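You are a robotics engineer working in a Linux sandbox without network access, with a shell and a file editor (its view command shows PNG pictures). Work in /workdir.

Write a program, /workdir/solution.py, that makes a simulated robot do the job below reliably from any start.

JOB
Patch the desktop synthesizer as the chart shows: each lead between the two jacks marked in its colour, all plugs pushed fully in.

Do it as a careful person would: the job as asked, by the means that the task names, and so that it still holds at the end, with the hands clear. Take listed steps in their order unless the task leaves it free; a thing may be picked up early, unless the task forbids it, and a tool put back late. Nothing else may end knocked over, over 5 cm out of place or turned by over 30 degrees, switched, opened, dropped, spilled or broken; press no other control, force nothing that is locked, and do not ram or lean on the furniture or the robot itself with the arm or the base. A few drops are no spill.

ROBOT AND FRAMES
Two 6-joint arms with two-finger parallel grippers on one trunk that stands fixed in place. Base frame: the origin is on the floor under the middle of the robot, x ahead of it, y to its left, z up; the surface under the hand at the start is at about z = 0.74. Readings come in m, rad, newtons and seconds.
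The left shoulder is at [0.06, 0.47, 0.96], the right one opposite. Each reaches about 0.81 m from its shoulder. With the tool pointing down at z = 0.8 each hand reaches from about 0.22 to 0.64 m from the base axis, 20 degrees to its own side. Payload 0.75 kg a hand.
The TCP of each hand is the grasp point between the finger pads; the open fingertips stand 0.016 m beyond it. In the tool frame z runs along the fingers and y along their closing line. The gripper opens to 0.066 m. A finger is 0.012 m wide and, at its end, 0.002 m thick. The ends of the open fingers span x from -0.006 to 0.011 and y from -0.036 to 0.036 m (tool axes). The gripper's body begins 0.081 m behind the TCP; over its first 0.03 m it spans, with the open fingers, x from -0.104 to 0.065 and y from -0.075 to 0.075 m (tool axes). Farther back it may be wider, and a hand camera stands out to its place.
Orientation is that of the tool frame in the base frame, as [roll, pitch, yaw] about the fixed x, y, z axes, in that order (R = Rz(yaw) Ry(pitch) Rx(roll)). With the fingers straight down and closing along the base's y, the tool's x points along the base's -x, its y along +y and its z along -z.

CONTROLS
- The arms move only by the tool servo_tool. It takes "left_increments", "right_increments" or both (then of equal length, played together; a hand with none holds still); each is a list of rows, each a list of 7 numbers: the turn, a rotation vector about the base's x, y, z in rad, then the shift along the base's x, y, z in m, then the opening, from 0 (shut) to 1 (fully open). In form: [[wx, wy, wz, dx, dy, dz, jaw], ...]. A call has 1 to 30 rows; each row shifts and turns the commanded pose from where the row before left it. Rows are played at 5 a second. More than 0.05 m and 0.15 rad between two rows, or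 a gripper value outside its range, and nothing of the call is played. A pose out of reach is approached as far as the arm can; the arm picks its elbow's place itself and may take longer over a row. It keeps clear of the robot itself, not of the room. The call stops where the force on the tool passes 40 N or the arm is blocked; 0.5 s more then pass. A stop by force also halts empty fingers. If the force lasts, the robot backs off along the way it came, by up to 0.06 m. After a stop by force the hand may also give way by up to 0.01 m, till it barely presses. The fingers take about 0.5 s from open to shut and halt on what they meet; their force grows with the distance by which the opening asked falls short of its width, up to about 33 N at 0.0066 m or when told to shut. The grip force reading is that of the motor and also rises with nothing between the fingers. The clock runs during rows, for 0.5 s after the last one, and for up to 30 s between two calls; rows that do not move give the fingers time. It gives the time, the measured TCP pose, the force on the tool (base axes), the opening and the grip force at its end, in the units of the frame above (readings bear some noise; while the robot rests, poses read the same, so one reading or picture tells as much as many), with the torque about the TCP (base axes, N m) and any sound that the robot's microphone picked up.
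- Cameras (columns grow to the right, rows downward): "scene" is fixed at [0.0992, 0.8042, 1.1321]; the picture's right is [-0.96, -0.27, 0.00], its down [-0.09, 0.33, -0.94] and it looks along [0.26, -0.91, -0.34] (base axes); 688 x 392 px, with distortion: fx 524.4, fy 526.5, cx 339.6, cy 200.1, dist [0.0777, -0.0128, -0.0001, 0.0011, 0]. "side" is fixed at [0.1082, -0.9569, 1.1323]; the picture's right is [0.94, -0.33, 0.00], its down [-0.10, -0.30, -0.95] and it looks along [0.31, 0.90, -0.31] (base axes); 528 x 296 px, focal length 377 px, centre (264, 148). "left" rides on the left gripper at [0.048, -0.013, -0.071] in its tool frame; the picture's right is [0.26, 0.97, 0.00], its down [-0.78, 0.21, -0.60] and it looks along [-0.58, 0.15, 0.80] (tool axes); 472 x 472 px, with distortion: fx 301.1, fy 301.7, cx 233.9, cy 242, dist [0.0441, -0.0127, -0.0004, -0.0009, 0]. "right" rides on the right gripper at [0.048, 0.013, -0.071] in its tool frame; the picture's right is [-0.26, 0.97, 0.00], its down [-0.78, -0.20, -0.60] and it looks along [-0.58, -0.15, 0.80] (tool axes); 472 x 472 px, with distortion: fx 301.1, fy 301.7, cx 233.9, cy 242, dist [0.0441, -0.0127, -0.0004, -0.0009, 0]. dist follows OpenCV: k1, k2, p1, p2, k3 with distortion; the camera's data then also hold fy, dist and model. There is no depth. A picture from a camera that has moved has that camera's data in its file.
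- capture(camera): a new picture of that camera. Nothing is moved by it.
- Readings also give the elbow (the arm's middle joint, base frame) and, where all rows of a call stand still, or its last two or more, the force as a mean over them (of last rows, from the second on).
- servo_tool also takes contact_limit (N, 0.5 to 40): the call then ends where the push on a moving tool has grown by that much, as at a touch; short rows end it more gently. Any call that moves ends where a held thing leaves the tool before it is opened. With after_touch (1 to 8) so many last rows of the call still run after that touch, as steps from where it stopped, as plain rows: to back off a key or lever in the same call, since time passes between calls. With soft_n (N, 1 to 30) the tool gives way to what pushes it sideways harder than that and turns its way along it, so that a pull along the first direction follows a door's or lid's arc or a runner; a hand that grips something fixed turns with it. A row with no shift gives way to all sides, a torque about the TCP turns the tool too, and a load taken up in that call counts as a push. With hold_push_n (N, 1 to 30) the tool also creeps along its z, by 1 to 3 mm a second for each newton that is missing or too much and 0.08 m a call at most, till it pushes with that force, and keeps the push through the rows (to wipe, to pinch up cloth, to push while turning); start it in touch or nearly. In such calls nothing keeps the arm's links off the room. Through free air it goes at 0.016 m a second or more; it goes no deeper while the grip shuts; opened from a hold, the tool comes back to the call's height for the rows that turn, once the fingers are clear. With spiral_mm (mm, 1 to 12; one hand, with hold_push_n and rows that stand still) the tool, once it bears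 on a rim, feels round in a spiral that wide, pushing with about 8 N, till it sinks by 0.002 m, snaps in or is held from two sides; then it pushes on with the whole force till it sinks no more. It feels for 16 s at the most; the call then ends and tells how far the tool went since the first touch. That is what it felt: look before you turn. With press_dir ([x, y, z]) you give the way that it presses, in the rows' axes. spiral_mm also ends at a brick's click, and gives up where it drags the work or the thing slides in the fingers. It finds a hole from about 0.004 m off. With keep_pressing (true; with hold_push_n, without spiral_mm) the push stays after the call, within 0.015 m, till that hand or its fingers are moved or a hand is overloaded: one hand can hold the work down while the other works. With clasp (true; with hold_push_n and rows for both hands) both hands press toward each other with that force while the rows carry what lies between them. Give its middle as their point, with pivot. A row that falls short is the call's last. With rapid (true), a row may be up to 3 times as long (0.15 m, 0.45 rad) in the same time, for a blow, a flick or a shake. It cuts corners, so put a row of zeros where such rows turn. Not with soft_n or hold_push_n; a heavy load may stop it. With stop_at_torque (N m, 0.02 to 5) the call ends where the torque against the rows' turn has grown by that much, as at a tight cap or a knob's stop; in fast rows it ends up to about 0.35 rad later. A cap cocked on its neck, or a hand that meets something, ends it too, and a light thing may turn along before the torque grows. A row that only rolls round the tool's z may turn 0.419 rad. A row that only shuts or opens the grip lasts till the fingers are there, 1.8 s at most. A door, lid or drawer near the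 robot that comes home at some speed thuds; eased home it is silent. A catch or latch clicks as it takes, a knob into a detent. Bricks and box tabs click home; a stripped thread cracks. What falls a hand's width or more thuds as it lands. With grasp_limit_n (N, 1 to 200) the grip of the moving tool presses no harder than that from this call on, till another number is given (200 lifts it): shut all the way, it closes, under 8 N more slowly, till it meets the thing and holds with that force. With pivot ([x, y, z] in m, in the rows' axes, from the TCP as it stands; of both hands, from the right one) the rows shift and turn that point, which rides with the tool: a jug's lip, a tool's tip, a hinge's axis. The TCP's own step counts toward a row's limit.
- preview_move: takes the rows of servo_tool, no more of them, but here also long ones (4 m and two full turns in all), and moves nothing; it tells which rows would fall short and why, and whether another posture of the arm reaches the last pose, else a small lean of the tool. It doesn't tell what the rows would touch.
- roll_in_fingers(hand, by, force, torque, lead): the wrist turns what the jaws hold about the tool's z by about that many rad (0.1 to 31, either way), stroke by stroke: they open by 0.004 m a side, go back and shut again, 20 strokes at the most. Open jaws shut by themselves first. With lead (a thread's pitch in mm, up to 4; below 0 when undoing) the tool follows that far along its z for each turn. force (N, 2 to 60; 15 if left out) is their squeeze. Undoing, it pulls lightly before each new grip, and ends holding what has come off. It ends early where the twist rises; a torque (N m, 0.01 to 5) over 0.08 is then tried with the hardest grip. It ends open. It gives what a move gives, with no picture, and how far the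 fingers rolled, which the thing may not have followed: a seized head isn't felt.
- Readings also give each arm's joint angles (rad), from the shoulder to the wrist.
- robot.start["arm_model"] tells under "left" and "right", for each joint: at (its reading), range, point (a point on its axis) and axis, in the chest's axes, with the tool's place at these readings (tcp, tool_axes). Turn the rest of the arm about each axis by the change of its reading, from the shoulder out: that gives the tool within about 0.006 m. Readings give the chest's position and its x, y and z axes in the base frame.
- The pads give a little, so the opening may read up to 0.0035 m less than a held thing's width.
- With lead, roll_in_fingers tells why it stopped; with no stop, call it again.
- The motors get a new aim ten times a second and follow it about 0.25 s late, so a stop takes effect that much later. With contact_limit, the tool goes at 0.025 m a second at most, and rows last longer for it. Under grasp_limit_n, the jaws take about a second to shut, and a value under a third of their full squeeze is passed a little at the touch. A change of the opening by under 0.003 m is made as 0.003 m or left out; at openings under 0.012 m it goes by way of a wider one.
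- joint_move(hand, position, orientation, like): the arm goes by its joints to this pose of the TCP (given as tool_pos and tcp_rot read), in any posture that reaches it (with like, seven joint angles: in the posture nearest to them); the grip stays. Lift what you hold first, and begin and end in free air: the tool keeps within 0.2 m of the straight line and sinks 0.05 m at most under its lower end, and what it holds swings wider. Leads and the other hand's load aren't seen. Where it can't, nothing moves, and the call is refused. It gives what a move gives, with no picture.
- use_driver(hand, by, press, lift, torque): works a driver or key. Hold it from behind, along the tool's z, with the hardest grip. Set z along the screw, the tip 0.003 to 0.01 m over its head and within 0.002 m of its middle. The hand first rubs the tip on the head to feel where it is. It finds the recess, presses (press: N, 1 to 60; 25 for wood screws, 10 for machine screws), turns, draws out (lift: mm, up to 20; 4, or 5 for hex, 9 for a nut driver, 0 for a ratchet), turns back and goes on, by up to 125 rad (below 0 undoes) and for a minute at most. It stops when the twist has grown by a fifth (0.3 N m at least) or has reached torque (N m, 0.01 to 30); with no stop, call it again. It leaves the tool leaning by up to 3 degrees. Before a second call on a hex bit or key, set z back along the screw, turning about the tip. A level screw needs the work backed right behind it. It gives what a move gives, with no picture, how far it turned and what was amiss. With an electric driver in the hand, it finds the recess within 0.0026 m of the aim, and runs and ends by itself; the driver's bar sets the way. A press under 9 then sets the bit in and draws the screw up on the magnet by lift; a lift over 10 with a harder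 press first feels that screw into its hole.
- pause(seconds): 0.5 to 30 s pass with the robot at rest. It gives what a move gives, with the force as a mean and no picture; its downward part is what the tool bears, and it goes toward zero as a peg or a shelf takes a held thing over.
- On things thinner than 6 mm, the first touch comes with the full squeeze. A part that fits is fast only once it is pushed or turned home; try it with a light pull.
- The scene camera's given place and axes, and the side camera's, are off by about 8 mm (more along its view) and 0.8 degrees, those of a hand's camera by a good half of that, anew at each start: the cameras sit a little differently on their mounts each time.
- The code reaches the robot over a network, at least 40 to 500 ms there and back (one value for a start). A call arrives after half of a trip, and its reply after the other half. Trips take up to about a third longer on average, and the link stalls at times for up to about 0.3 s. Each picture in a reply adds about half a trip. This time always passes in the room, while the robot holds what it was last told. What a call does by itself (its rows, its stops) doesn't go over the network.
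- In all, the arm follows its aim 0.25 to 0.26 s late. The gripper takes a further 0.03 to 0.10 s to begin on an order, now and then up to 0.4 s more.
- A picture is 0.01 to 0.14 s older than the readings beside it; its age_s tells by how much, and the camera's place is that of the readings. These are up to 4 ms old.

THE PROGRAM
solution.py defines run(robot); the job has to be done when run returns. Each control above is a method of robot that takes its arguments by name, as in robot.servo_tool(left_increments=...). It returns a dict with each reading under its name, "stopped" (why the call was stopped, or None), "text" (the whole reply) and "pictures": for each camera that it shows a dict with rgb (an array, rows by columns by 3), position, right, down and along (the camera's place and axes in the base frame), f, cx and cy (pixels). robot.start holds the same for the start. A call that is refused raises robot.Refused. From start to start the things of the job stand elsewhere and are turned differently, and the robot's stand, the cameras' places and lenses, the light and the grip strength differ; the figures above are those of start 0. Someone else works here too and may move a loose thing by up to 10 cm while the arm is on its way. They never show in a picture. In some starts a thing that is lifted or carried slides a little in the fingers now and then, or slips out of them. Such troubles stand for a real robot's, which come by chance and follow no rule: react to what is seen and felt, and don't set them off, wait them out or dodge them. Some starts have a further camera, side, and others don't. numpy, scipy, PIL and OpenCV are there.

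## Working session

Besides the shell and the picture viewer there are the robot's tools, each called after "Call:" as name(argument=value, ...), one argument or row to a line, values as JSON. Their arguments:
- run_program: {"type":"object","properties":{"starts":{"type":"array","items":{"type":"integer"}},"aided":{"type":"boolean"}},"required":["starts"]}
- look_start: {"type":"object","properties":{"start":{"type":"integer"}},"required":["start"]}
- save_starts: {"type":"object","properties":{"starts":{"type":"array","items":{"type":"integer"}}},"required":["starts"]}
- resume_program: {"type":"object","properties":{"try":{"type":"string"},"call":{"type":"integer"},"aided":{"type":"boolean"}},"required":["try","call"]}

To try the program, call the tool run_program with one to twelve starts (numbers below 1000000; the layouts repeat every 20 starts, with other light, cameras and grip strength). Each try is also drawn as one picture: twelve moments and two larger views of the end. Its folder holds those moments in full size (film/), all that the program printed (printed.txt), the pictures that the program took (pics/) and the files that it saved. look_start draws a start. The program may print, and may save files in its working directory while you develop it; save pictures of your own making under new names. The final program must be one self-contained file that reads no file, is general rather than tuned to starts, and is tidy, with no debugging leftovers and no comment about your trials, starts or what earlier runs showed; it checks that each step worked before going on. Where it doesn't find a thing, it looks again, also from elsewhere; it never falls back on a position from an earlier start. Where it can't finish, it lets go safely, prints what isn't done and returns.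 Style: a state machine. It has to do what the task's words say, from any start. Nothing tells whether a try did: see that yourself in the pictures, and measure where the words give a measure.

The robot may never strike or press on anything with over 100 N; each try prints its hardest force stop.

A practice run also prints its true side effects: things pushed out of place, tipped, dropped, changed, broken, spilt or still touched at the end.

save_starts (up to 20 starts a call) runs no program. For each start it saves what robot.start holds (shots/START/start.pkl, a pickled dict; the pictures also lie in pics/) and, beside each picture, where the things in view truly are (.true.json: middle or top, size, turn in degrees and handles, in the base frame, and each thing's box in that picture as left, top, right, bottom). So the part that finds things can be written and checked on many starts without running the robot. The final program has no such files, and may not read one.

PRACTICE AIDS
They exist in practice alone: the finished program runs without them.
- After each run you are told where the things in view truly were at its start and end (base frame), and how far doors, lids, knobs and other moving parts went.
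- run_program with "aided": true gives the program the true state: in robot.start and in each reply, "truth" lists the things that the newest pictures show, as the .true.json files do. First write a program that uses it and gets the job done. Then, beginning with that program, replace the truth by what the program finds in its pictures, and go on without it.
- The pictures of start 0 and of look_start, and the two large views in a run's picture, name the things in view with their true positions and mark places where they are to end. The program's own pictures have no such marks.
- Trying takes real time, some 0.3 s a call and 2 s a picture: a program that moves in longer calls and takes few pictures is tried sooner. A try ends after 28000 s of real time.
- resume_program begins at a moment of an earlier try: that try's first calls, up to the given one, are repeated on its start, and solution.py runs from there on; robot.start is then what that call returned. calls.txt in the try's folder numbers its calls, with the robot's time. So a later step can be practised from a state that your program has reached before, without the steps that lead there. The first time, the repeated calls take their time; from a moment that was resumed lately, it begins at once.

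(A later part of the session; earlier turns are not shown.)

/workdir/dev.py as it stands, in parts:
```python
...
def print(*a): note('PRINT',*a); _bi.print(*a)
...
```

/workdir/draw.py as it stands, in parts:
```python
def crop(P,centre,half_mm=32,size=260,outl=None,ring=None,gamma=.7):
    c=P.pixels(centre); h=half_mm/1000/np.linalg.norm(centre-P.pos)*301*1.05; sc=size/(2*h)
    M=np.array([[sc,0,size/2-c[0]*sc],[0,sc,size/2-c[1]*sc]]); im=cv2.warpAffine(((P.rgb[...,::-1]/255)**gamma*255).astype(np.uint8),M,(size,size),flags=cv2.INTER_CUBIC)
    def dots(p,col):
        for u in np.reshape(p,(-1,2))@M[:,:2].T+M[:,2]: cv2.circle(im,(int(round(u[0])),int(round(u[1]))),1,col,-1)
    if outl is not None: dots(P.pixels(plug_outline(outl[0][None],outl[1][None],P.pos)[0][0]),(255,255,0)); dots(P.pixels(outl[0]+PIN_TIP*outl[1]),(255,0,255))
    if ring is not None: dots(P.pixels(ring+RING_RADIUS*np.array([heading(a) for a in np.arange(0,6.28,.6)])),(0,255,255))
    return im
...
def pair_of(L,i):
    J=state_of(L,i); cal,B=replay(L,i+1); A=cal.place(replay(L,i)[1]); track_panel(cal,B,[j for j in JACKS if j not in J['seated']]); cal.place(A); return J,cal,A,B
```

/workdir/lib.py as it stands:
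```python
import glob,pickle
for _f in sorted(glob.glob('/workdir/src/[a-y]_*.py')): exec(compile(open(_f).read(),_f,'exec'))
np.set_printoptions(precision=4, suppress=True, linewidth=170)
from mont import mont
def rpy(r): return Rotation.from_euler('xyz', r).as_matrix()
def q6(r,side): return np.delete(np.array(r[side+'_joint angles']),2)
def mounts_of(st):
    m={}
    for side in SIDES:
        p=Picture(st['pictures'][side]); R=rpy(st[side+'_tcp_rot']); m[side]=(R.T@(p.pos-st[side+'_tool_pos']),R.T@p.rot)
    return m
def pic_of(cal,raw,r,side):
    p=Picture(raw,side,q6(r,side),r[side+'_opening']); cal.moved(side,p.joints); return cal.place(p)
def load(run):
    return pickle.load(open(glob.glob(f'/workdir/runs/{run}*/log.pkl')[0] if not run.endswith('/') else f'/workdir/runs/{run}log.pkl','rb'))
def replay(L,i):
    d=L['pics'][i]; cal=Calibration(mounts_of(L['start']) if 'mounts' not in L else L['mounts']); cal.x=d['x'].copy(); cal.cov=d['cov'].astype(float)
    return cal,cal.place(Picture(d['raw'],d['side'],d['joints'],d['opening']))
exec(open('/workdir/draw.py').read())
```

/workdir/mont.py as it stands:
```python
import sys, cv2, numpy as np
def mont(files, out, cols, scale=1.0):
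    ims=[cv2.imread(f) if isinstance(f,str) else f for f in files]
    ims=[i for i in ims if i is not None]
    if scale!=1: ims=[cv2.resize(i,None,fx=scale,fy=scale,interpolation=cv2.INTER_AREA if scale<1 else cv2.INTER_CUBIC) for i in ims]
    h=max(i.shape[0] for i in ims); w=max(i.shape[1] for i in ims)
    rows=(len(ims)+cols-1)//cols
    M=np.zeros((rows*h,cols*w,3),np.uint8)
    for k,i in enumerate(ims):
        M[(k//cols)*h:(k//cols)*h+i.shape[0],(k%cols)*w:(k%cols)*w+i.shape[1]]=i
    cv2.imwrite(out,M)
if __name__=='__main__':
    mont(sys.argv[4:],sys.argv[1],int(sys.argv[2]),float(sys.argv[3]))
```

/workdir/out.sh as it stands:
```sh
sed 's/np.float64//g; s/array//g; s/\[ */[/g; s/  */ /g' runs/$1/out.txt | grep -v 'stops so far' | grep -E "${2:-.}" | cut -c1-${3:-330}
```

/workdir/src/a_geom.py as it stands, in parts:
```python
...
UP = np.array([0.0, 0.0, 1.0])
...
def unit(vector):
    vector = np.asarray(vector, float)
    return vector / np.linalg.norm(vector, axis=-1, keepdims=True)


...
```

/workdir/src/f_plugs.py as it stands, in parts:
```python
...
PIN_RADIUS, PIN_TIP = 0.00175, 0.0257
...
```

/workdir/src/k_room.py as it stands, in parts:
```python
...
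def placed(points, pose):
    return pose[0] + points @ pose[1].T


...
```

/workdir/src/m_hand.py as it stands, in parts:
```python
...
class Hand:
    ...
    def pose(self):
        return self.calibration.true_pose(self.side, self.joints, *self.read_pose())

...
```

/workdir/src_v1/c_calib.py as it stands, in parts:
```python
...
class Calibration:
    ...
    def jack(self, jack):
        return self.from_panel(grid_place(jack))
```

```bash
cd /workdir && cat > t58.py <<'E'
from lib import *
import sys
ims=[]
for a in sys.argv[1:]:
    s,I=a.split(':'); L=load(f'023_start{s}/')
    for i in map(int,I.split(',')):
        J,cal,A,B=pair_of(L,i); h=J['held']; pose=(A.tool_pos,A.tool_rot); o=(placed(h.middle,pose),pose[1]@h.axis)
        for P in (A,B): im=crop(P,cal.jack(J['jack'])+.018*UP,42,190,o,cal.jack(J['jack'])); cv2.putText(im,f"{s}/{i}",(2,12),0,.45,(255,0,255),1); ims.append(im)
mont(ims,'v/a.png',6,1.0)
E
python3 t58.py 26:130,132,134,136,138,140 30:137,139,141; sh out.sh 023_start30 | sed -n '/#101 find/,/recover/p' | cut -c1-170;  sh out.sh 023_start34 | sed -n '/#99 find/,/#10[6-9] take_over/p' | cut -c1-170; sh out.sh 023_start29 | sed -n '/#75 find/,/offer/p' | cut -c1-170
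```

```text
[429 p129] #101 find white (5, 1) right az-0.0 t697
[434 p131] lying [92, 92] [-116. 173. -33.] yaw-176 dip0 moved [-1.4 -0.1 2.6] err[2. 5. 3.] Tdip0
[434 p131] lying [46, 31] [84. 128. -14.] yaw-8 dip12 moved [34.2 -3.6 -18.6] err[127. 160. -24.] Tdip89
[434 p131] #103 pick left at0.021 sw1.85 tw0.0 for right az-0.0
[437 p132] lying [74] [-117. 172. -32.] yaw-176 dip0 moved [1. -0.7 0.8] err[1. 3. 4.] Tdip0
[438 p132] settle [3.1 -1.4 1. ]
[439 p132] settle [-0.3 1.1 -0.1]
[440 p132] shut left 0.0021 [-3.8 4.8 1.8]
[441 p132] #104 offer 
[441 p132] meeting axis [-0.75 0.23 -0.62] 0.86 -90 [1.3 0.6 1.4 -1.1 0.9 1.7] [0.6 0.4 1.8 1.4 1.1 -1.1]
[442 p132] #105 take_over 
[446 p134] meas 1+1- [[73]] 1 held 106.9 [24.2 -4.8 0. ] T53/53
[449 p136] meas 1+0- [[74]] 1 held 106.8 [24.4 -4.9 -0. ] T53/53
[450 p136] settle [1. 0.5 0.6]
[452 p136] settle [-0.6 -1.2 -1.2] [0.3 -0.2 -0.2]
[453 p136] shut right 0.0107 [-5.7 -3.6 1.3]
[457 p138] meas 0-1+ [[42]] 1 held 51.3 [-5.9 0.3 -0.1] T54/53
[459 p138] #106 carry 
[461 p138] #107 watch az-0.0
[464 p140] meas 1+3+ [[59, 11]] 0 tip [-3.5 -3. 20.1] tilt [-0.5 -2.1] held 51.3 [-5.9 0.3 -0.1] T2/2
[467 p142] meas 1+2- [[54, 16]] 0 tip [-3.8 -3.4 19.6] tilt [-0.5 -2.2] held 51.3 [-5.9 0.3 -0.1] T2/2
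[470 p144] meas 1+2+ [[60, 7]] 0 tip [-4. -3.7 19.3] tilt [-0.6 -2.2] held 51.3 [-5.9 0.3 -0.1] T2/2
[470 p144] PRINT Trouble: the white plug could not be seen over its jack
[470 p144] #108 recover 
[405 p121] #99 find white (5, 1) right az-0.0 t755
[409 p123] lying [86, 83] [-80. 176. -36.] yaw-170 dip-6 moved [0.1 -0. 0.6] err[-3. 2. -0.] Tdip-4
[409 p123] #101 pick left at0.021 sw1.85 tw0.0 for right az-0.0
[411 p124] lying [78] [-81. 176. -35.] yaw-170 dip-6 moved [1. -1.1 0.5] err[-4. 2. 0.] Tdip-4
[412 p124] settle [1. 1.1 0.5]
[413 p124] settle [0.3 0.4 -0.4]
[414 p124] shut left 0.0021 [-4.1 4.7 1.4]
[415 p124] #102 offer 
[415 p124] meeting axis [-0.82 -0.13 -0.56] 0.86 -90 [1.3 0.6 1.4 -1. 0.9 2. ] [0.6 0.5 1.5 1. 1.3 -0.6]
[416 p124] #103 take_over 
[420 p126] meas 2+1- [[73]] 1 held 156.5 [24.3 0.1 -0.3] T104/103
[424 p128] meas 2+0- [[65]] 1 held 157.5 [24. -0.4 -0.5] T104/104
[425 p128] settle [-0.7 0.1 -1.3]
[426 p128] settle [-0.4 0.1 -0.1]
[427 p128] shut right 0.0103 [6.9 1.9 0.7]
[431 p130] meas 0-3+ [[37]] 1 held 43.1 [2.6 -0.5 0.1] T104/102
[433 p130] #104 carry 
[433 p130] #105 offer 
[433 p130] meeting axis [-0.74 0.62 -0.26] 1.85 90 [0.8 0.5 1.7 1.8 0.7 -0.5] [0.9 0.1 2. 0.3 0.5 -0. ]
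[434 p130] #106 take_over 
[321 p93] #75 find green (2, 1) left az0.0 t523
[325 p95] lying [58, 44] [-34. 280. -36.] yaw112 dip3 moved [0.1 -0.1 0.3] err[3. 4. 0.] Tdip9
[325 p95] #77 pick left at0.021 sw1.85 tw0.0 for right az0.2
[327 p96] lying [75] [-36. 280. -34.] yaw111 dip3 moved [0.7 -0.9 1.1] err[2. 4. 1.] Tdip9
[328 p96] settle [0.6 -1.3 1.4]
[331 p96] settle [-1.2 0.2 -1.7] [0.3 1.8 -1. ] [1.6 0.5 1.4]
[332 p96] shut left 0.0 [-6.2 3. 3. ]
[332 p96] PRINT Trouble: the green plug was missed
[332 p96] #78 recover 
[334 p96] #80 find green (2, 1) right az0.2 t548
[338 p98] lying [72, 56] [-33. 280. -35.] yaw109 dip10 moved [-0. -0.7 1.5] err[3. 3. -0.] Tdip10
[338 p98] #82 pick left at0.021 sw-1.85 tw0.0 for right az0.2
[341 p99] lying [80] [-36. 281. -35.] yaw109 dip10 moved [0.8 -0.6 0. ] err[0. 4. -0.] Tdip10
[342 p99] settle [0.5 -1.4 2.1]
[343 p99] settle [-1. -1.2 0.7]
[344 p99] shut left 0.0021 [-3.5 0.9 2.7]
[345 p99] #83 offer 
```

View /workdir/v/a.png

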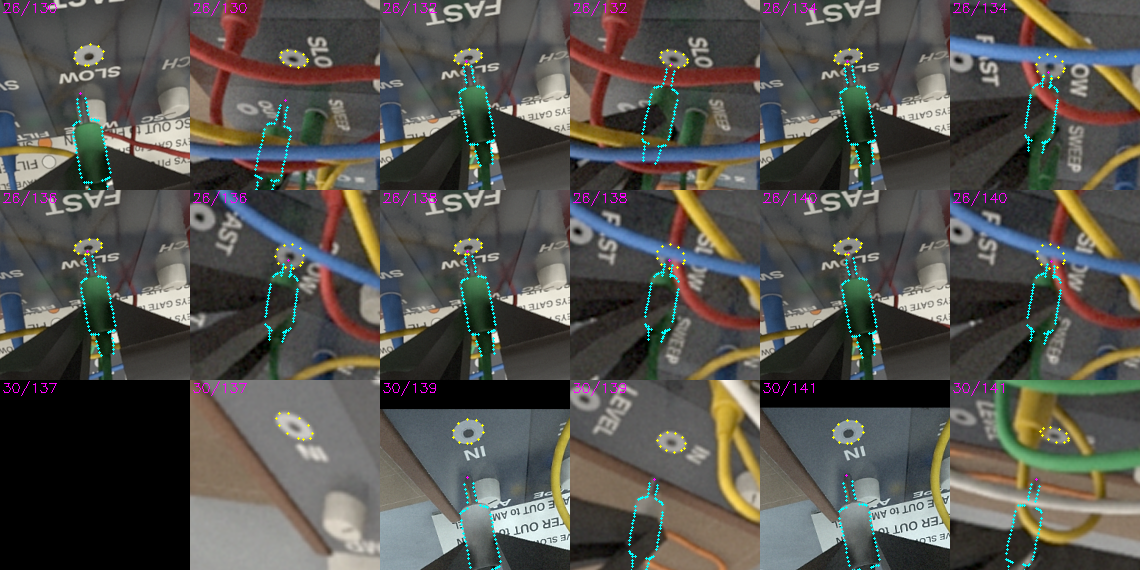

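```bash
cd /workdir && cat > t59.py <<'E'
from lib import *
import sys
ims=[]
for a in sys.argv[1:]:
    s,I=a.split(':'); L=load(f'023_start{s}/')
    for i in map(int,I.split(',')):
        J,cal,A,B=pair_of(L,i); h=J['held']; pose=(A.tool_pos,A.tool_rot); o=(placed(h.middle,pose),pose[1]@h.axis)
        ring=cal.jack(J['jack']); print(i,'sight',unit(ring-A.pos).round(2),np.linalg.norm(ring-A.pos).round(3),((o[0]+PIN_TIP*o[1]-ring)*1000).round(1))
        for k in (0,1):
            im=crop(A,ring+.007*UP,15,280,*((o,ring) if k else ()),gamma=.6); cv2.putText(im,f"{s}/{i}",(2,12),0,.45,(255,0,255),1); ims.append(im)
mont(ims,'v/a.png',4,1.0)
E
python3 t59.py 26:142,144,152,154,166,170
```

```text
142 sight [ 0.89  0.03 -0.45] 0.112 [ 2.8  0.4 -5.2]
144 sight [ 0.88  0.03 -0.46] 0.114 [ 2.5 -0.  -2.4]
152 sight [ 0.88  0.05 -0.47] 0.117 [-0.2 -1.7 -0.2]
154 sight [ 0.88  0.04 -0.47] 0.117 [-0.  -0.7 -0.3]
166 sight [ 0.88  0.03 -0.47] 0.118 [-0.4 -0.2 -0.4]
170 sight [ 0.9   0.04 -0.43] 0.112 [ 2.6  0.1 -7.1]
```

View /workdir/v/a.png

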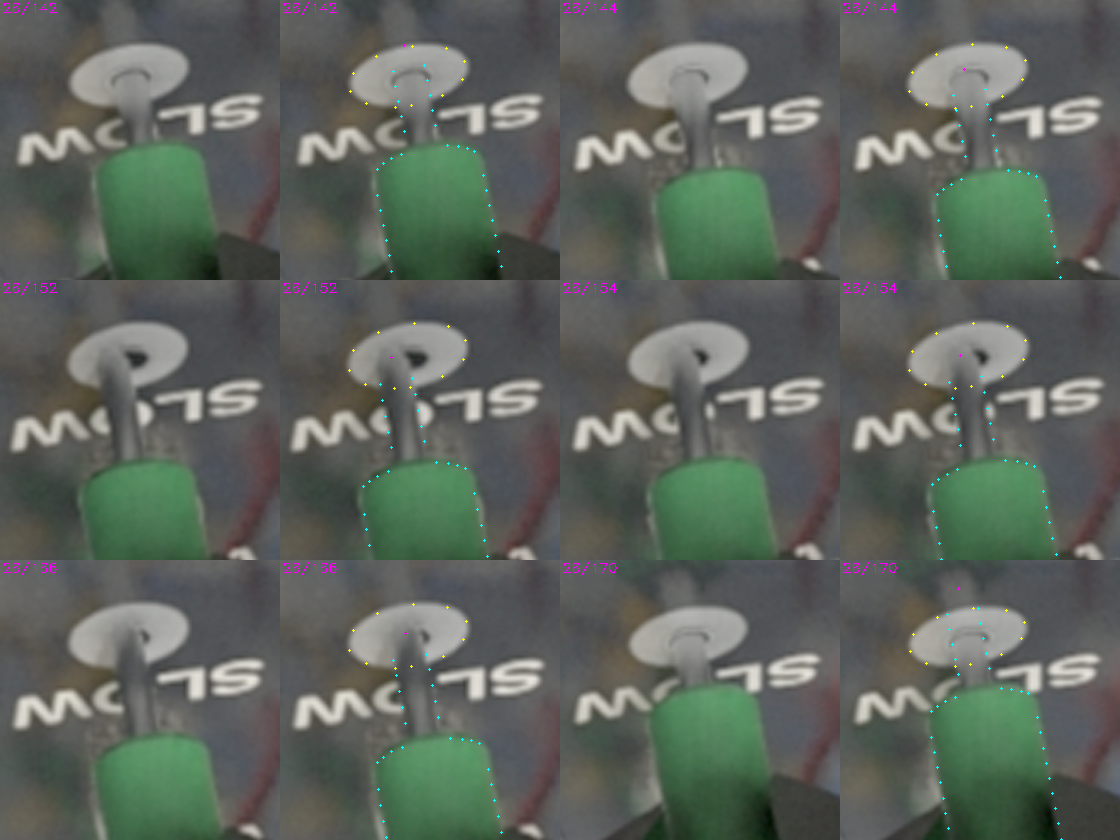

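```bash
cd /workdir && wc -l src/*.py && cat mk.sh && cat src/p_job.py
```

```text
  152 src/a_geom.py
   90 src/b_cam.py
  132 src/c_calib.py
  128 src/d_panel.py
   72 src/e_fingers.py
  213 src/f_plugs.py
   53 src/g_chart.py
   93 src/k_room.py
  274 src/m_hand.py
  265 src/n_plan.py
  523 src/p_job.py
 1995 total
cat src/[a-y]_*.py dev.py exp.py > solution.py


# --------------------------------------------------------------------------
# The job
# --------------------------------------------------------------------------

CLEARANCE = 0.006                       # of each finger from a lying plug: little, so that no cable is caught with it
HOVER = 0.003                           # height of the pin's tip over the jack while it is lined up
# Where to aim, ahead of the hand and to its left, when a pin that seems well aimed misses the hole.
NUDGES = [(0, 0, 0), (-0.001, 0, 0), (0.001, 0, 0), (0, 0.001, 0), (0, -0.001, 0)]
# Places round the synthesizer, in the panel's frame, where a plug is looked for.
SEARCH_PLACES = [(x, sign * y) for sign in (-1, 1)
                 for x, y in ((-0.12, 0.28), (-0.13, 0.09), (0.0, 0.27), (0.0, 0.08), (0.1, 0.28), (-0.05, 0.42), (0.1, 0.1))]
# The azimuth, lean and distance from which they are looked at, search after search.
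SEARCH_VIEWS = [(0.1, -0.3, 0.23), (0.5, -0.1, 0.22), (-0.3, -0.45, 0.25)]
MOST_VISITS, MOST_FAILURES, MOST_INSPECTIONS = 12, 5, 4
TIME_ALLOWED = 7200


def mounts_of(readings):
    """Each hand camera's pose in its tool's frame, as the robot states it."""
    mounts = {}
    for side in SIDES:
        picture = Picture(readings["pictures"][side])
        rot = Rotation.from_euler("xyz", readings[f"{side}_tcp_rot"]).as_matrix()
        mounts[side] = rot.T @ (picture.pos - readings[f"{side}_tool_pos"]), rot.T @ picture.rot
    return mounts


class Job:
    """A state machine: each state is a method that does one step, checks it and gives the next state."""

    def __init__(self, robot):
        self.troubles = (Trouble, robot.Refused)
        self.readings = dict(robot.start)
        self.calibration = Calibration(mounts_of(self.readings))
        self.hands = {side: Hand(robot, side, self.calibration, self.readings) for side in SIDES}
        self.patch = {}                                     # jack -> colour, from the chart
        self.seated = {}                                    # jack -> colour, once the plug is home
        self.proud = set()                                  # jacks whose plug would not go all the way in
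        self.lying = {colour: [] for colour in COLOURS}     # the free plugs, as last seen
        self.visits = Counter()                             # to each state, since a jack was last chosen
        self.failures = Counter()                           # at each jack
        self.inspections = 0
        self.jack = self.way = None                         # the task at hand
        self.plug = self.grip = self.meeting = None         # the plug to take, how, and where to pass it on
        self.held = None                                    # the plug in the fingers, in tool axes
        self.views = []                                     # what is seen of it since it last shifted
        self.pictures = ()                                  # the last ones of it, by either hand
        self.swing_seen = None                              # its swing, if that was seen from close by
        self.watches = []                                   # poses left from which to watch it go in
        self.aim = self.push = None                         # where its tip is aimed, from the jack; its way down

    def run(self):
        state = self.survey
        while state is not None:
            self.visits[state.__name__] += 1
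            try:
                if self.visits[state.__name__] > MOST_VISITS:
                    raise Trouble(f"the step {state.__name__} gets no further")
                state = state()
            except self.troubles as trouble:
                print(f"Trouble: {trouble}")
                state = self.recover if self.visits["recover"] < 4 else self.let_go if not self.visits["let_go"] else None
        self.report()

    @property
    def hand(self):
        return self.hands[self.grip.side]

    @property
    def other(self):
        return self.hands[OTHER[self.grip.side]]

    @property
    def colour(self):
        return self.patch[self.jack]

    def alone(self, side):
        """The hand of this side, with the other one out of its way."""
        self.hands[OTHER[side]].park()
        return self.hands[side]

    def look(self, hand):
        picture = hand.look()
        track_panel(self.calibration, picture, [jack for jack in JACKS if jack not in self.seated])
        return picture

    def look_from(self, hand, local, azimuth, lean, distance, row=130):
        """A picture of a place in the panel's frame; the azimuth counts toward the robot's middle."""
        hand.jaw = FULL_OPENING
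        hand.travel(hand.view_of(self.calibration.from_panel(local), azimuth * INWARD[hand.side], lean, distance, row), pace=0.04)
        return self.look(hand)

    # ---- getting to know the place ----

    def survey(self):
        for side in SIDES:
            hand = self.alone(side)
            outward = -INWARD[side]
            for offset in ((0, 0), (0, 0.1), (0, -0.1), (0.08, 0), (-0.08, 0), (0.08, 0.18), (-0.08, 0.18), (0.08, -0.18), (-0.08, -0.18)):
                target = self.calibration.from_panel([offset[0], outward * (offset[1] + 0.02), 0])
                hand.travel(hand.view_of(target, -0.26 * outward, 0.1, 0.3, 150), pace=0.04)
                if len(locate_panel(self.calibration, hand.look())) >= 5:
                    break
            else:
                raise Trouble("the synthesizer was not found")
            self.look_from(hand, [0, 0.05 * outward, 0], -0.3, 0.55, 0.24, 100)
            self.look_from(hand, [-0.03, 0.15 * outward, 0], 0.0, -0.45, 0.2, 150)
            picture = self.look_from(hand, [-0.115, 0.28 * outward, LYING_Z - PANEL_Z], 0.0, -0.5, 0.2, 120)
            measure_fingers(self.calibration, picture)
            for colour in COLOURS:
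                self.lying[colour] = (self.plugs_in(picture, colour, 42) or self.lying[colour])[:2]
        return self.study_chart

    def study_chart(self):
        nearer = "left" if self.calibration.centre[1] > 0 else "right"
        marks = {}
        for lean, distance, row in ((0.6, 0.38, 90), (0.5, 0.36, 75), (0.75, 0.38, 155), (0.8, 0.33, 110)):
            for side in (nearer, OTHER[nearer]):
                marks.update(read_chart(self.calibration, self.look_from(self.alone(side), CHART_MIDDLE, 0.1, lean, distance, row)))
                if Counter(marks.values()) == Counter(2 * COLOURS):
                    self.patch = marks
                    return self.choose
        raise Trouble("the chart could not be read")

    # ---- finding and taking a plug ----

    def ways_for(self, jack, side):
        return ways_in(self.hands[side], jack, held_with(Grip(side, ON_BARREL, SWING, 0.0)))

    def cost_of(self, way):
        return way.cost + sum(way.blockers[jack] for jack in self.seated if jack != self.jack)

    def choose(self):
        self.visits.clear()
        if self.readings["time"] > TIME_ALLOWED:
            return self.finish
        fetching = {(colour, side): min((cost for plug in plugs for cost, _ in grip_choices(self.hands, plug, side, self.seated)),
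                                        default=3 * PASSING_COST)
                    for colour, plugs in self.lying.items() for side in SIDES}
        ways = {jack: [way._replace(cost=way.cost + fetching[colour, side]) for side in SIDES for way in self.ways_for(jack, side)]
                for jack, colour in self.patch.items() if jack not in self.seated and self.failures[jack] < MOST_FAILURES}
        ways = {jack: ways[jack] for jack in ways if ways[jack]}
        if not ways:
            return self.inspect
        self.jack = next_jack(self.calibration, ways, self.patch, self.seated, self.lying)
        self.way = min(ways[self.jack], key=self.cost_of)
        return self.find

    def plugs_in(self, picture, colour, least):
        """The free plugs of a colour that a picture shows at least this clearly, the clearest first."""
        calibration, view = self.calibration, View(picture)
        near = picture.on_level([picture.centre - [0, 90]], LYING_Z)[0]
        standing = [calibration.jack(jack) + height * UP for jack in self.seated if self.seated[jack] == colour
                    for height in (-0.01, 0.0, 0.01, 0.02)]
        found = []
        for floor in (MAT_Z, PANEL_Z):
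            for likeness, middle, axis in find_lying_plugs(picture, colour, near, 0.2, floor + BARREL_RADIUS):
                sight = unit(middle - picture.pos)
                if (likeness > 0.65 and floor_under(calibration, middle) == floor and on_desk(calibration, middle)
                        and all(np.linalg.norm(np.cross(point - picture.pos, sight)) > 0.008 for point in standing)):
                    clearness, plug = self.fitted([view], Plug(colour, middle, axis))
                    found.append((likeness * clearness, plug))
        return [plug for clearness, plug in sorted(found, key=lambda entry: -entry[0]) if clearness > least]

    @staticmethod
    def fitted(views, plug):
        """How clearly these views show a lying plug's outline, and the plug's pose by that outline."""
        middles, axes = fit_lying_plug(views, plug.middle, plug.axis)
        scores = [view.match(middles, axes)[0] for view in views]
        return max(scores[0] - 10, np.mean(scores)), Plug(plug.colour, middles[0], axes[0])

    def find(self):
        calibration, failures = self.calibration, self.failures[self.jack]
        known = [calibration.to_panel(plug.middle)[:2] for plug in self.lying[self.colour]]
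        start = known[0] if known else grid_place(self.jack)[:2]
        for place in known + sorted(SEARCH_PLACES, key=lambda place: np.linalg.norm(start - place)):
            local = [*place, LYING_Z - PANEL_Z]
            y = calibration.from_panel(local)[1]
            hand = self.alone(self.way.side if abs(y) < 0.15 else "left" if y > 0 else "right")
            picture = self.look_from(hand, local, *SEARCH_VIEWS[failures % len(SEARCH_VIEWS)])
            plugs = self.plugs_in(picture, self.colour, 32 - 2 * failures)[:3]
            if not plugs:
                continue
            pictures, pose = [picture], orbit_pose(hand, plugs[0], self.seated)
            if pose is not None:
                hand.move(pose, pace=0.03)
                pictures.append(self.look(hand))
            views = [View(calibration.place(picture)) for picture in pictures]
            plugs = [plug for clearness, plug in (self.fitted(views, plug) for plug in plugs) if clearness > 48 - 3 * failures]
            if plugs:
                self.lying[self.colour] = plugs[:2]
                return self.plan_grip
        self.lying[self.colour] = []
        raise Trouble(f"no free {self.colour} plug was found")

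    def plan_grip(self):
        ring, options = self.calibration.jack(self.jack), []
        for side in SIDES:
            way = min(self.ways_for(self.jack, side), key=self.cost_of, default=None)
            for plug in self.lying[self.colour] if way else []:
                options += [(self.cost_of(way) + cost + np.linalg.norm(plug.middle - ring) / 0.03, way, plug, grip)
                            for cost, grip in grip_choices(self.hands, plug, side, self.seated)]
        if not options:
            raise Trouble(f"the {self.colour} plug can't be gripped where it lies")
        _, self.way, self.plug, self.grip = min(options, key=lambda option: option[0])
        return self.pick

    def sight_plug(self, hand, plug):
        """Look again at a lying plug from close by; None if it is no longer there."""
        picture = hand.look()
        measure_fingers(self.calibration, picture)
        seen = [middle for _, middle, _ in find_lying_plugs(picture, plug.colour, plug.middle, 0.055, plug.middle[2])]
        middle = min(seen, key=lambda middle: np.linalg.norm(middle - plug.middle), default=plug.middle)
        if np.linalg.norm(middle - plug.middle) > 0.012:
            return None
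        clearness, found = self.fitted([View(picture)], plug._replace(middle=middle))
        return found if clearness > 33 and found.axis @ plug.axis > 0.95 else None

    def pick(self):
        hand, calibration = self.alone(self.grip.side), self.calibration
        hand.jaw = PICK_OPENING
        hand.travel(shifted(pick_pose(calibration, self.plug, self.grip), 0.03 * UP))
        plug = self.sight_plug(hand, self.plug)
        if plug is None:
            return self.find
        hand.jaw, pose = gripped_width(self.grip) + 2 * CLEARANCE, pick_pose(calibration, plug, self.grip)
        hand.settle(shifted(pose, 0.012 * UP), 0.004)
        off = hand.settle(pose, 0.0017)
        if np.linalg.norm(off) > 0.0045:
            raise Trouble(f"the fingers did not get round the {self.colour} plug")
        self.take(self.grip)
        self.lying[self.colour] = [other for other in self.lying[self.colour] if other is not self.plug]
        hand.rise(0.025)
        return self.next_with_plug()

    def take(self, grip):
        hand = self.hands[grip.side]
        hand.set_jaw(0.0)
        if not hand.holds(gripped_width(grip)):
            raise Trouble(f"the {self.colour} plug was missed")
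        self.grip, self.held, self.views, self.swing_seen = grip, held_with(grip, self.colour), [], None

    def check_hold(self):
        if not self.hand.holds(gripped_width(self.grip)):
            raise Trouble(f"the {self.colour} plug slipped out")

    def next_with_plug(self):
        self.check_hold()
        return self.carry if is_ready(self.grip, self.way.side) else self.offer if is_passed(self.grip, self.way.side) else self.lay

    def anchor(self):
        """The place of the other end of the lead at hand."""
        ends = [self.calibration.jack(jack) for jack in self.seated if self.seated[jack] == self.colour]
        return (ends + [plug.middle for plug in self.lying[self.colour]] + [self.plug.middle])[0]

    def lay(self):
        hand = self.alone(self.grip.side)
        grip = self.grip._replace(at=(PAD - self.held.middle) @ self.held.axis, swing=swing_of(self.held), twist=0.0)
        avoid = [self.plug.middle] + [plug.middle - back * plug.axis for plugs in self.lying.values() for plug in plugs
                                      for back in (0.0, 0.08, 0.16)]
        laid = laying_place(hand, grip, self.colour, self.anchor(), self.seated, avoid)
        pose = shifted(pick_pose(self.calibration, laid, grip), 0.002 * UP)
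        hand.travel(shifted(pose, 0.025 * UP), pace=0.025)
        hand.settle(shifted(pose, 0.008 * UP), 0.004)
        hand.settle(pose, 0.01)
        hand.set_jaw(PICK_OPENING)
        self.held = None
        self.lying[self.colour] = [laid] + self.lying[self.colour][:1]
        hand.rise(0.025)
        return self.choose if self.visits["recover"] else self.find

    # ---- passing it from hand to hand ----

    def offer(self):
        self.alone(self.grip.side)
        self.meeting = best_meeting(self.hand, self.other, self.held, self.grip, self.anchor())
        self.hand.travel(self.meeting.pose, pace=0.025)
        self.check_hold()
        return self.take_over

    def take_over(self):
        giver, taker, (_, grip, roll) = self.hand, self.other, self.meeting

        def target():
            return taking_pose(self.held, giver.pose(), grip, roll)

        taker.jaw = FULL_OPENING
        taker.travel(drawn_back(target(), 3 * STAND_OFF))
        taker.jaw = PICK_OPENING
        for distance in (1.6 * STAND_OFF, STAND_OFF):
            taker.move(drawn_back(target(), distance), pace=0.012)
            self.views = []
            seen = self.measure(own=False, least=38)
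            if not seen or taker.posture(target()) is None or taking_gaps(self.held, grip, roll)[1] < 0.015:
                if self.visits["take_over"] > 4:
                    raise Trouble(f"the {self.colour} plug could not be taken from the {giver.side} hand")
                taker.setbacks.append(taker.joints)
                taker.back_off(STAND_OFF)
                return self.offer
        taker.jaw, pose = RELEASE_OPENING, target()
        taker.settle(drawn_back(pose, 0.016), 0.003, -pose[1][:, 2])
        if np.linalg.norm(taker.settle(pose, 0.0017, -pose[1][:, 2])) > 0.004:
            raise Trouble(f"the {taker.side} hand did not get round the {self.colour} plug")
        self.take(grip)
        giver.set_jaw(RELEASE_OPENING)
        giver.back_off(1.6 * STAND_OFF)
        if self.measure(own=False, least=30):
            self.swing_seen = swing_of(self.held)
        self.views = []
        giver.back_off(STAND_OFF)
        giver.park()
        return self.next_with_plug()

    # ---- putting it in ----

    def over_jack(self, offset):
        return upright_pose(self.held, self.calibration.jack(self.jack) + offset, self.way.azimuth)

    def tip(self):
        """The place of the held plug's tip, from the jack."""
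        return placed(self.held.middle + PIN_TIP * self.held.axis, self.hand.pose()) - self.calibration.jack(self.jack)

    def measure(self, own=True, least=17):
        """Look at the held plug and find how it sits in the fingers; gives how clearly the other hand sees it, or 0."""
        holder, other = self.pictures = self.look(self.hand), self.look(self.other)
        frame = self.calibration.place(holder).tool_pos, holder.tool_rot
        views = [View(holder, frame)] * own + [View(other, frame, holder)]
        fit = fit_held_plug(views, self.grip, self.swing_seen)
        scores = [view.match(*fit)[0] for view in views]
        if min(scores) < least:
            return 0.0
        if self.views:
            lasting = fit_held_plug(self.views + views, self.grip, self.swing_seen)
            if sum(view.match(*lasting)[0] for view in views) > sum(scores) - 10:
                fit, views = lasting, self.views[-4:] + views
        self.views, self.held = views, Plug(self.colour, fit[0][0], fit[1][0])
        return scores[-1]

    def carry(self):
        ways = ways_in(self.hand, self.jack, self.held)
        if not ways:
            return self.offer
        self.way = min(ways, key=self.cost_of)
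        self.alone(self.grip.side).travel(self.over_jack(0.022 * UP), pace=0.025)
        self.check_hold()
        low = self.over_jack(np.zeros(3))
        self.watches = watch_poses(self.other, low, self.hand.aim_for(low), self.jack, self.seated)[:4]
        self.aim = np.zeros(3)
        return self.watch

    def watch(self):
        while self.watches:
            self.other.jaw = FULL_OPENING
            self.other.travel(self.watches.pop(0), pace=0.035)
            self.check_hold()
            if self.measure() > (26 if self.swing_seen is None else 0):
                return self.line_up
        if not self.views:
            raise Trouble(f"the {self.colour} plug could not be seen over its jack")
        return self.line_up

    def line_up(self):
        ways = ways_in(self.hand, self.jack, self.held)
        kept = [self.cost_of(way) for way in ways if way.azimuth == self.way.azimuth]
        if not kept or kept[0] > min(map(self.cost_of, ways)) + 1.5:
            self.hand.rise(0.015)
            return self.carry
        if self.tip()[2] > 3 * HOVER:
            self.hand.settle(self.over_jack(3 * HOVER * UP), 0.01)
        pose = self.over_jack(self.aim + HOVER * UP)
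        self.hand.settle(pose, 0.0012)
        self.check_hold()
        if not self.measure() and self.watches:
            return self.watch
        if self.visits["sweep"] < 4 and cable_at(self.pictures, self.calibration.jack(self.jack)) is not None:
            return self.sweep
        steady = np.linalg.norm(self.over_jack(self.aim + HOVER * UP)[0] - pose[0]) < 0.003
        return self.land if steady else self.line_up

    def sweep(self):
        """Push a cable that lies at the jack aside with the pin, passing beside the hole."""
        hand, way = self.hand, cable_at(self.pictures, self.calibration.jack(self.jack))
        beside = 0.005 * (-1) ** self.visits["sweep"] * np.cross(UP, way)
        start, end = (self.over_jack(beside + reach * way + 0.0006 * UP) for reach in (-0.008, 0.024))
        hand.settle(shifted(start, 0.006 * UP), 0.003)
        hand.settle(start, 0.001)
        hand.move(end, pace=0.003)
        hand.rise(0.012)
        self.views = []
        return self.line_up

    def land(self):
        self.push = Push(self.hand, self.over_jack(self.aim), self.held.middle)
        self.push.land()
        self.measure()
        tip = self.tip()
        if tip[2] < -0.003 and np.linalg.norm(tip[:2]) < 0.0025:
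            return self.press
        if np.linalg.norm(tip[:2]) > 0.001:
            self.aim = np.clip(self.aim - 0.6 * tip * [1, 1, 0], -0.003, 0.003)
        else:
            self.aim = self.aim + rot_z(self.way.azimuth) @ NUDGES[self.visits["land"] % len(NUDGES)]
        self.push.relax()
        self.check_hold()
        if self.visits["land"] % 3:
            return self.land
        self.hand.rise(0.008)
        return self.watch

    def press(self):
        home = self.push.press(HOME_DEPTH + 0.008, 30) or (self.measure() and self.tip()[2] < 0.0018 - HOME_DEPTH)
        return self.release if home or self.visits["press"] > 4 else self.draw_out

    def draw_out(self):
        """Draw a plug that would not go home straight out of its jack, to begin afresh."""
        self.push = Push(self.hand, self.hand.pose(), self.held.middle)
        if not self.push.pull(HOME_DEPTH + 0.002, 25):
            return self.press
        self.hand.rise(0.01)
        self.views, self.swing_seen = [], None
        return self.carry

    def release(self):
        hand, self.held = self.hand, None
        self.seated[self.jack] = self.colour
        hand.set_jaw(RELEASE_OPENING)
        hand.back_off(0.025)
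        pictures = [self.look(hand), self.look(self.other)]
        self.other.park()
        if self.is_home(pictures, self.jack):
            self.proud.discard(self.jack)
            return self.choose
        self.proud.add(self.jack)
        return self.take_again if self.visits["release"] < 4 else self.choose

    # ---- checking ----

    def standing(self, pictures, jack):
        """How far a jack's plug stands out beyond home, and how clearly each picture shows it."""
        views = [View(self.calibration.place(picture)) for picture in pictures]
        middles, axes = fit_standing_plug(views, self.calibration.jack(jack))
        return middles[0, 2] - PIN_TIP - (PANEL_Z - HOME_DEPTH), [view.match(middles, axes)[0] for view in views]

    def is_home(self, pictures, jack):
        out, scores = self.standing(pictures, jack)
        self.plug = Plug(self.patch[jack], self.calibration.jack(jack) + (PIN_TIP - HOME_DEPTH + out) * UP, -UP)
        return out < 0.0025 or sorted(scores)[-2] < 22

    def take_again(self):
        """Grip a plug that stands in its jack without being home."""
        hand, grip = self.alone(self.way.side), Grip(self.way.side, ON_BARREL, SWING, 0.0)
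        pose = upright_pose(held_with(grip), self.plug.middle - PIN_TIP * UP, self.way.azimuth)
        hand.jaw = RELEASE_OPENING
        hand.move(drawn_back(pose, 0.02), pace=0.008)
        hand.settle(pose, 0.002, -pose[1][:, 2])
        self.take(grip)
        del self.seated[self.jack]
        return self.draw_out

    def inspect(self):
        self.inspections += 1
        if self.inspections > MOST_INSPECTIONS:
            return self.finish
        pictures = []
        for side in SIDES:
            hand, outward = self.alone(side), -INWARD[side]
            pictures += [self.look_from(hand, [0, outward * y, 0], azimuth, lean, 0.27, 110)
                         for y, azimuth, lean in ((0.02, 0.5, 0.3), (0.07, 0.0, -0.2))]
        rings = np.vstack([find_rings(picture, self.calibration.centre, 0.08, 0.17) for picture in pictures])
        empty = [jack for jack in self.seated if (np.linalg.norm(rings - self.calibration.jack(jack), axis=1) < 0.004).sum() >= 2]
        for jack in empty:
            del self.seated[jack]
        return self.choose if empty else self.finish

    # ---- ending ----

    def recover(self):
        """Get clear of whatever went wrong, and put down what is held."""
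        if not self.patch:
            return self.survey
        if self.visits["recover"] == 1:
            self.failures[self.jack] += 1
        if self.held is not None and not self.hand.holds(gripped_width(self.grip)):
            self.held = None
        busy = [hand for hand in self.hands.values() if not hand.parked]
        for hand in busy:
            hand.setbacks.append(hand.joints)
        for hand in busy:
            if self.held is None or hand is not self.hand:
                hand.set_jaw(max(hand.jaw, RELEASE_OPENING))
                hand.back_off(0.03)
        if self.held is None:
            return self.choose
        if np.linalg.norm(self.tip() + 0.009 * UP) < 0.008:
            return self.draw_out
        self.hand.rise(0.03)
        return self.lay

    def let_go(self):
        for hand in self.hands.values():
            hand.set_jaw(PICK_OPENING)
        self.held = None
        return self.finish

    def finish(self):
        for hand in self.hands.values():
            hand.park()
        return None

    def report(self):
        if not self.patch:
            print("Not done: no lead is patched, as the panel or the chart could not be made out.")
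        for (column, row), colour in self.patch.items():
            if (column, row) not in self.seated:
                print(f"Not done: no {colour} plug is in the jack of column {column + 1}, row {row + 1}.")
            elif (column, row) in self.proud:
                print(f"Not done: the {colour} plug in column {column + 1}, row {row + 1} is not fully in.")


def run(robot):
    Job(robot).run()
```

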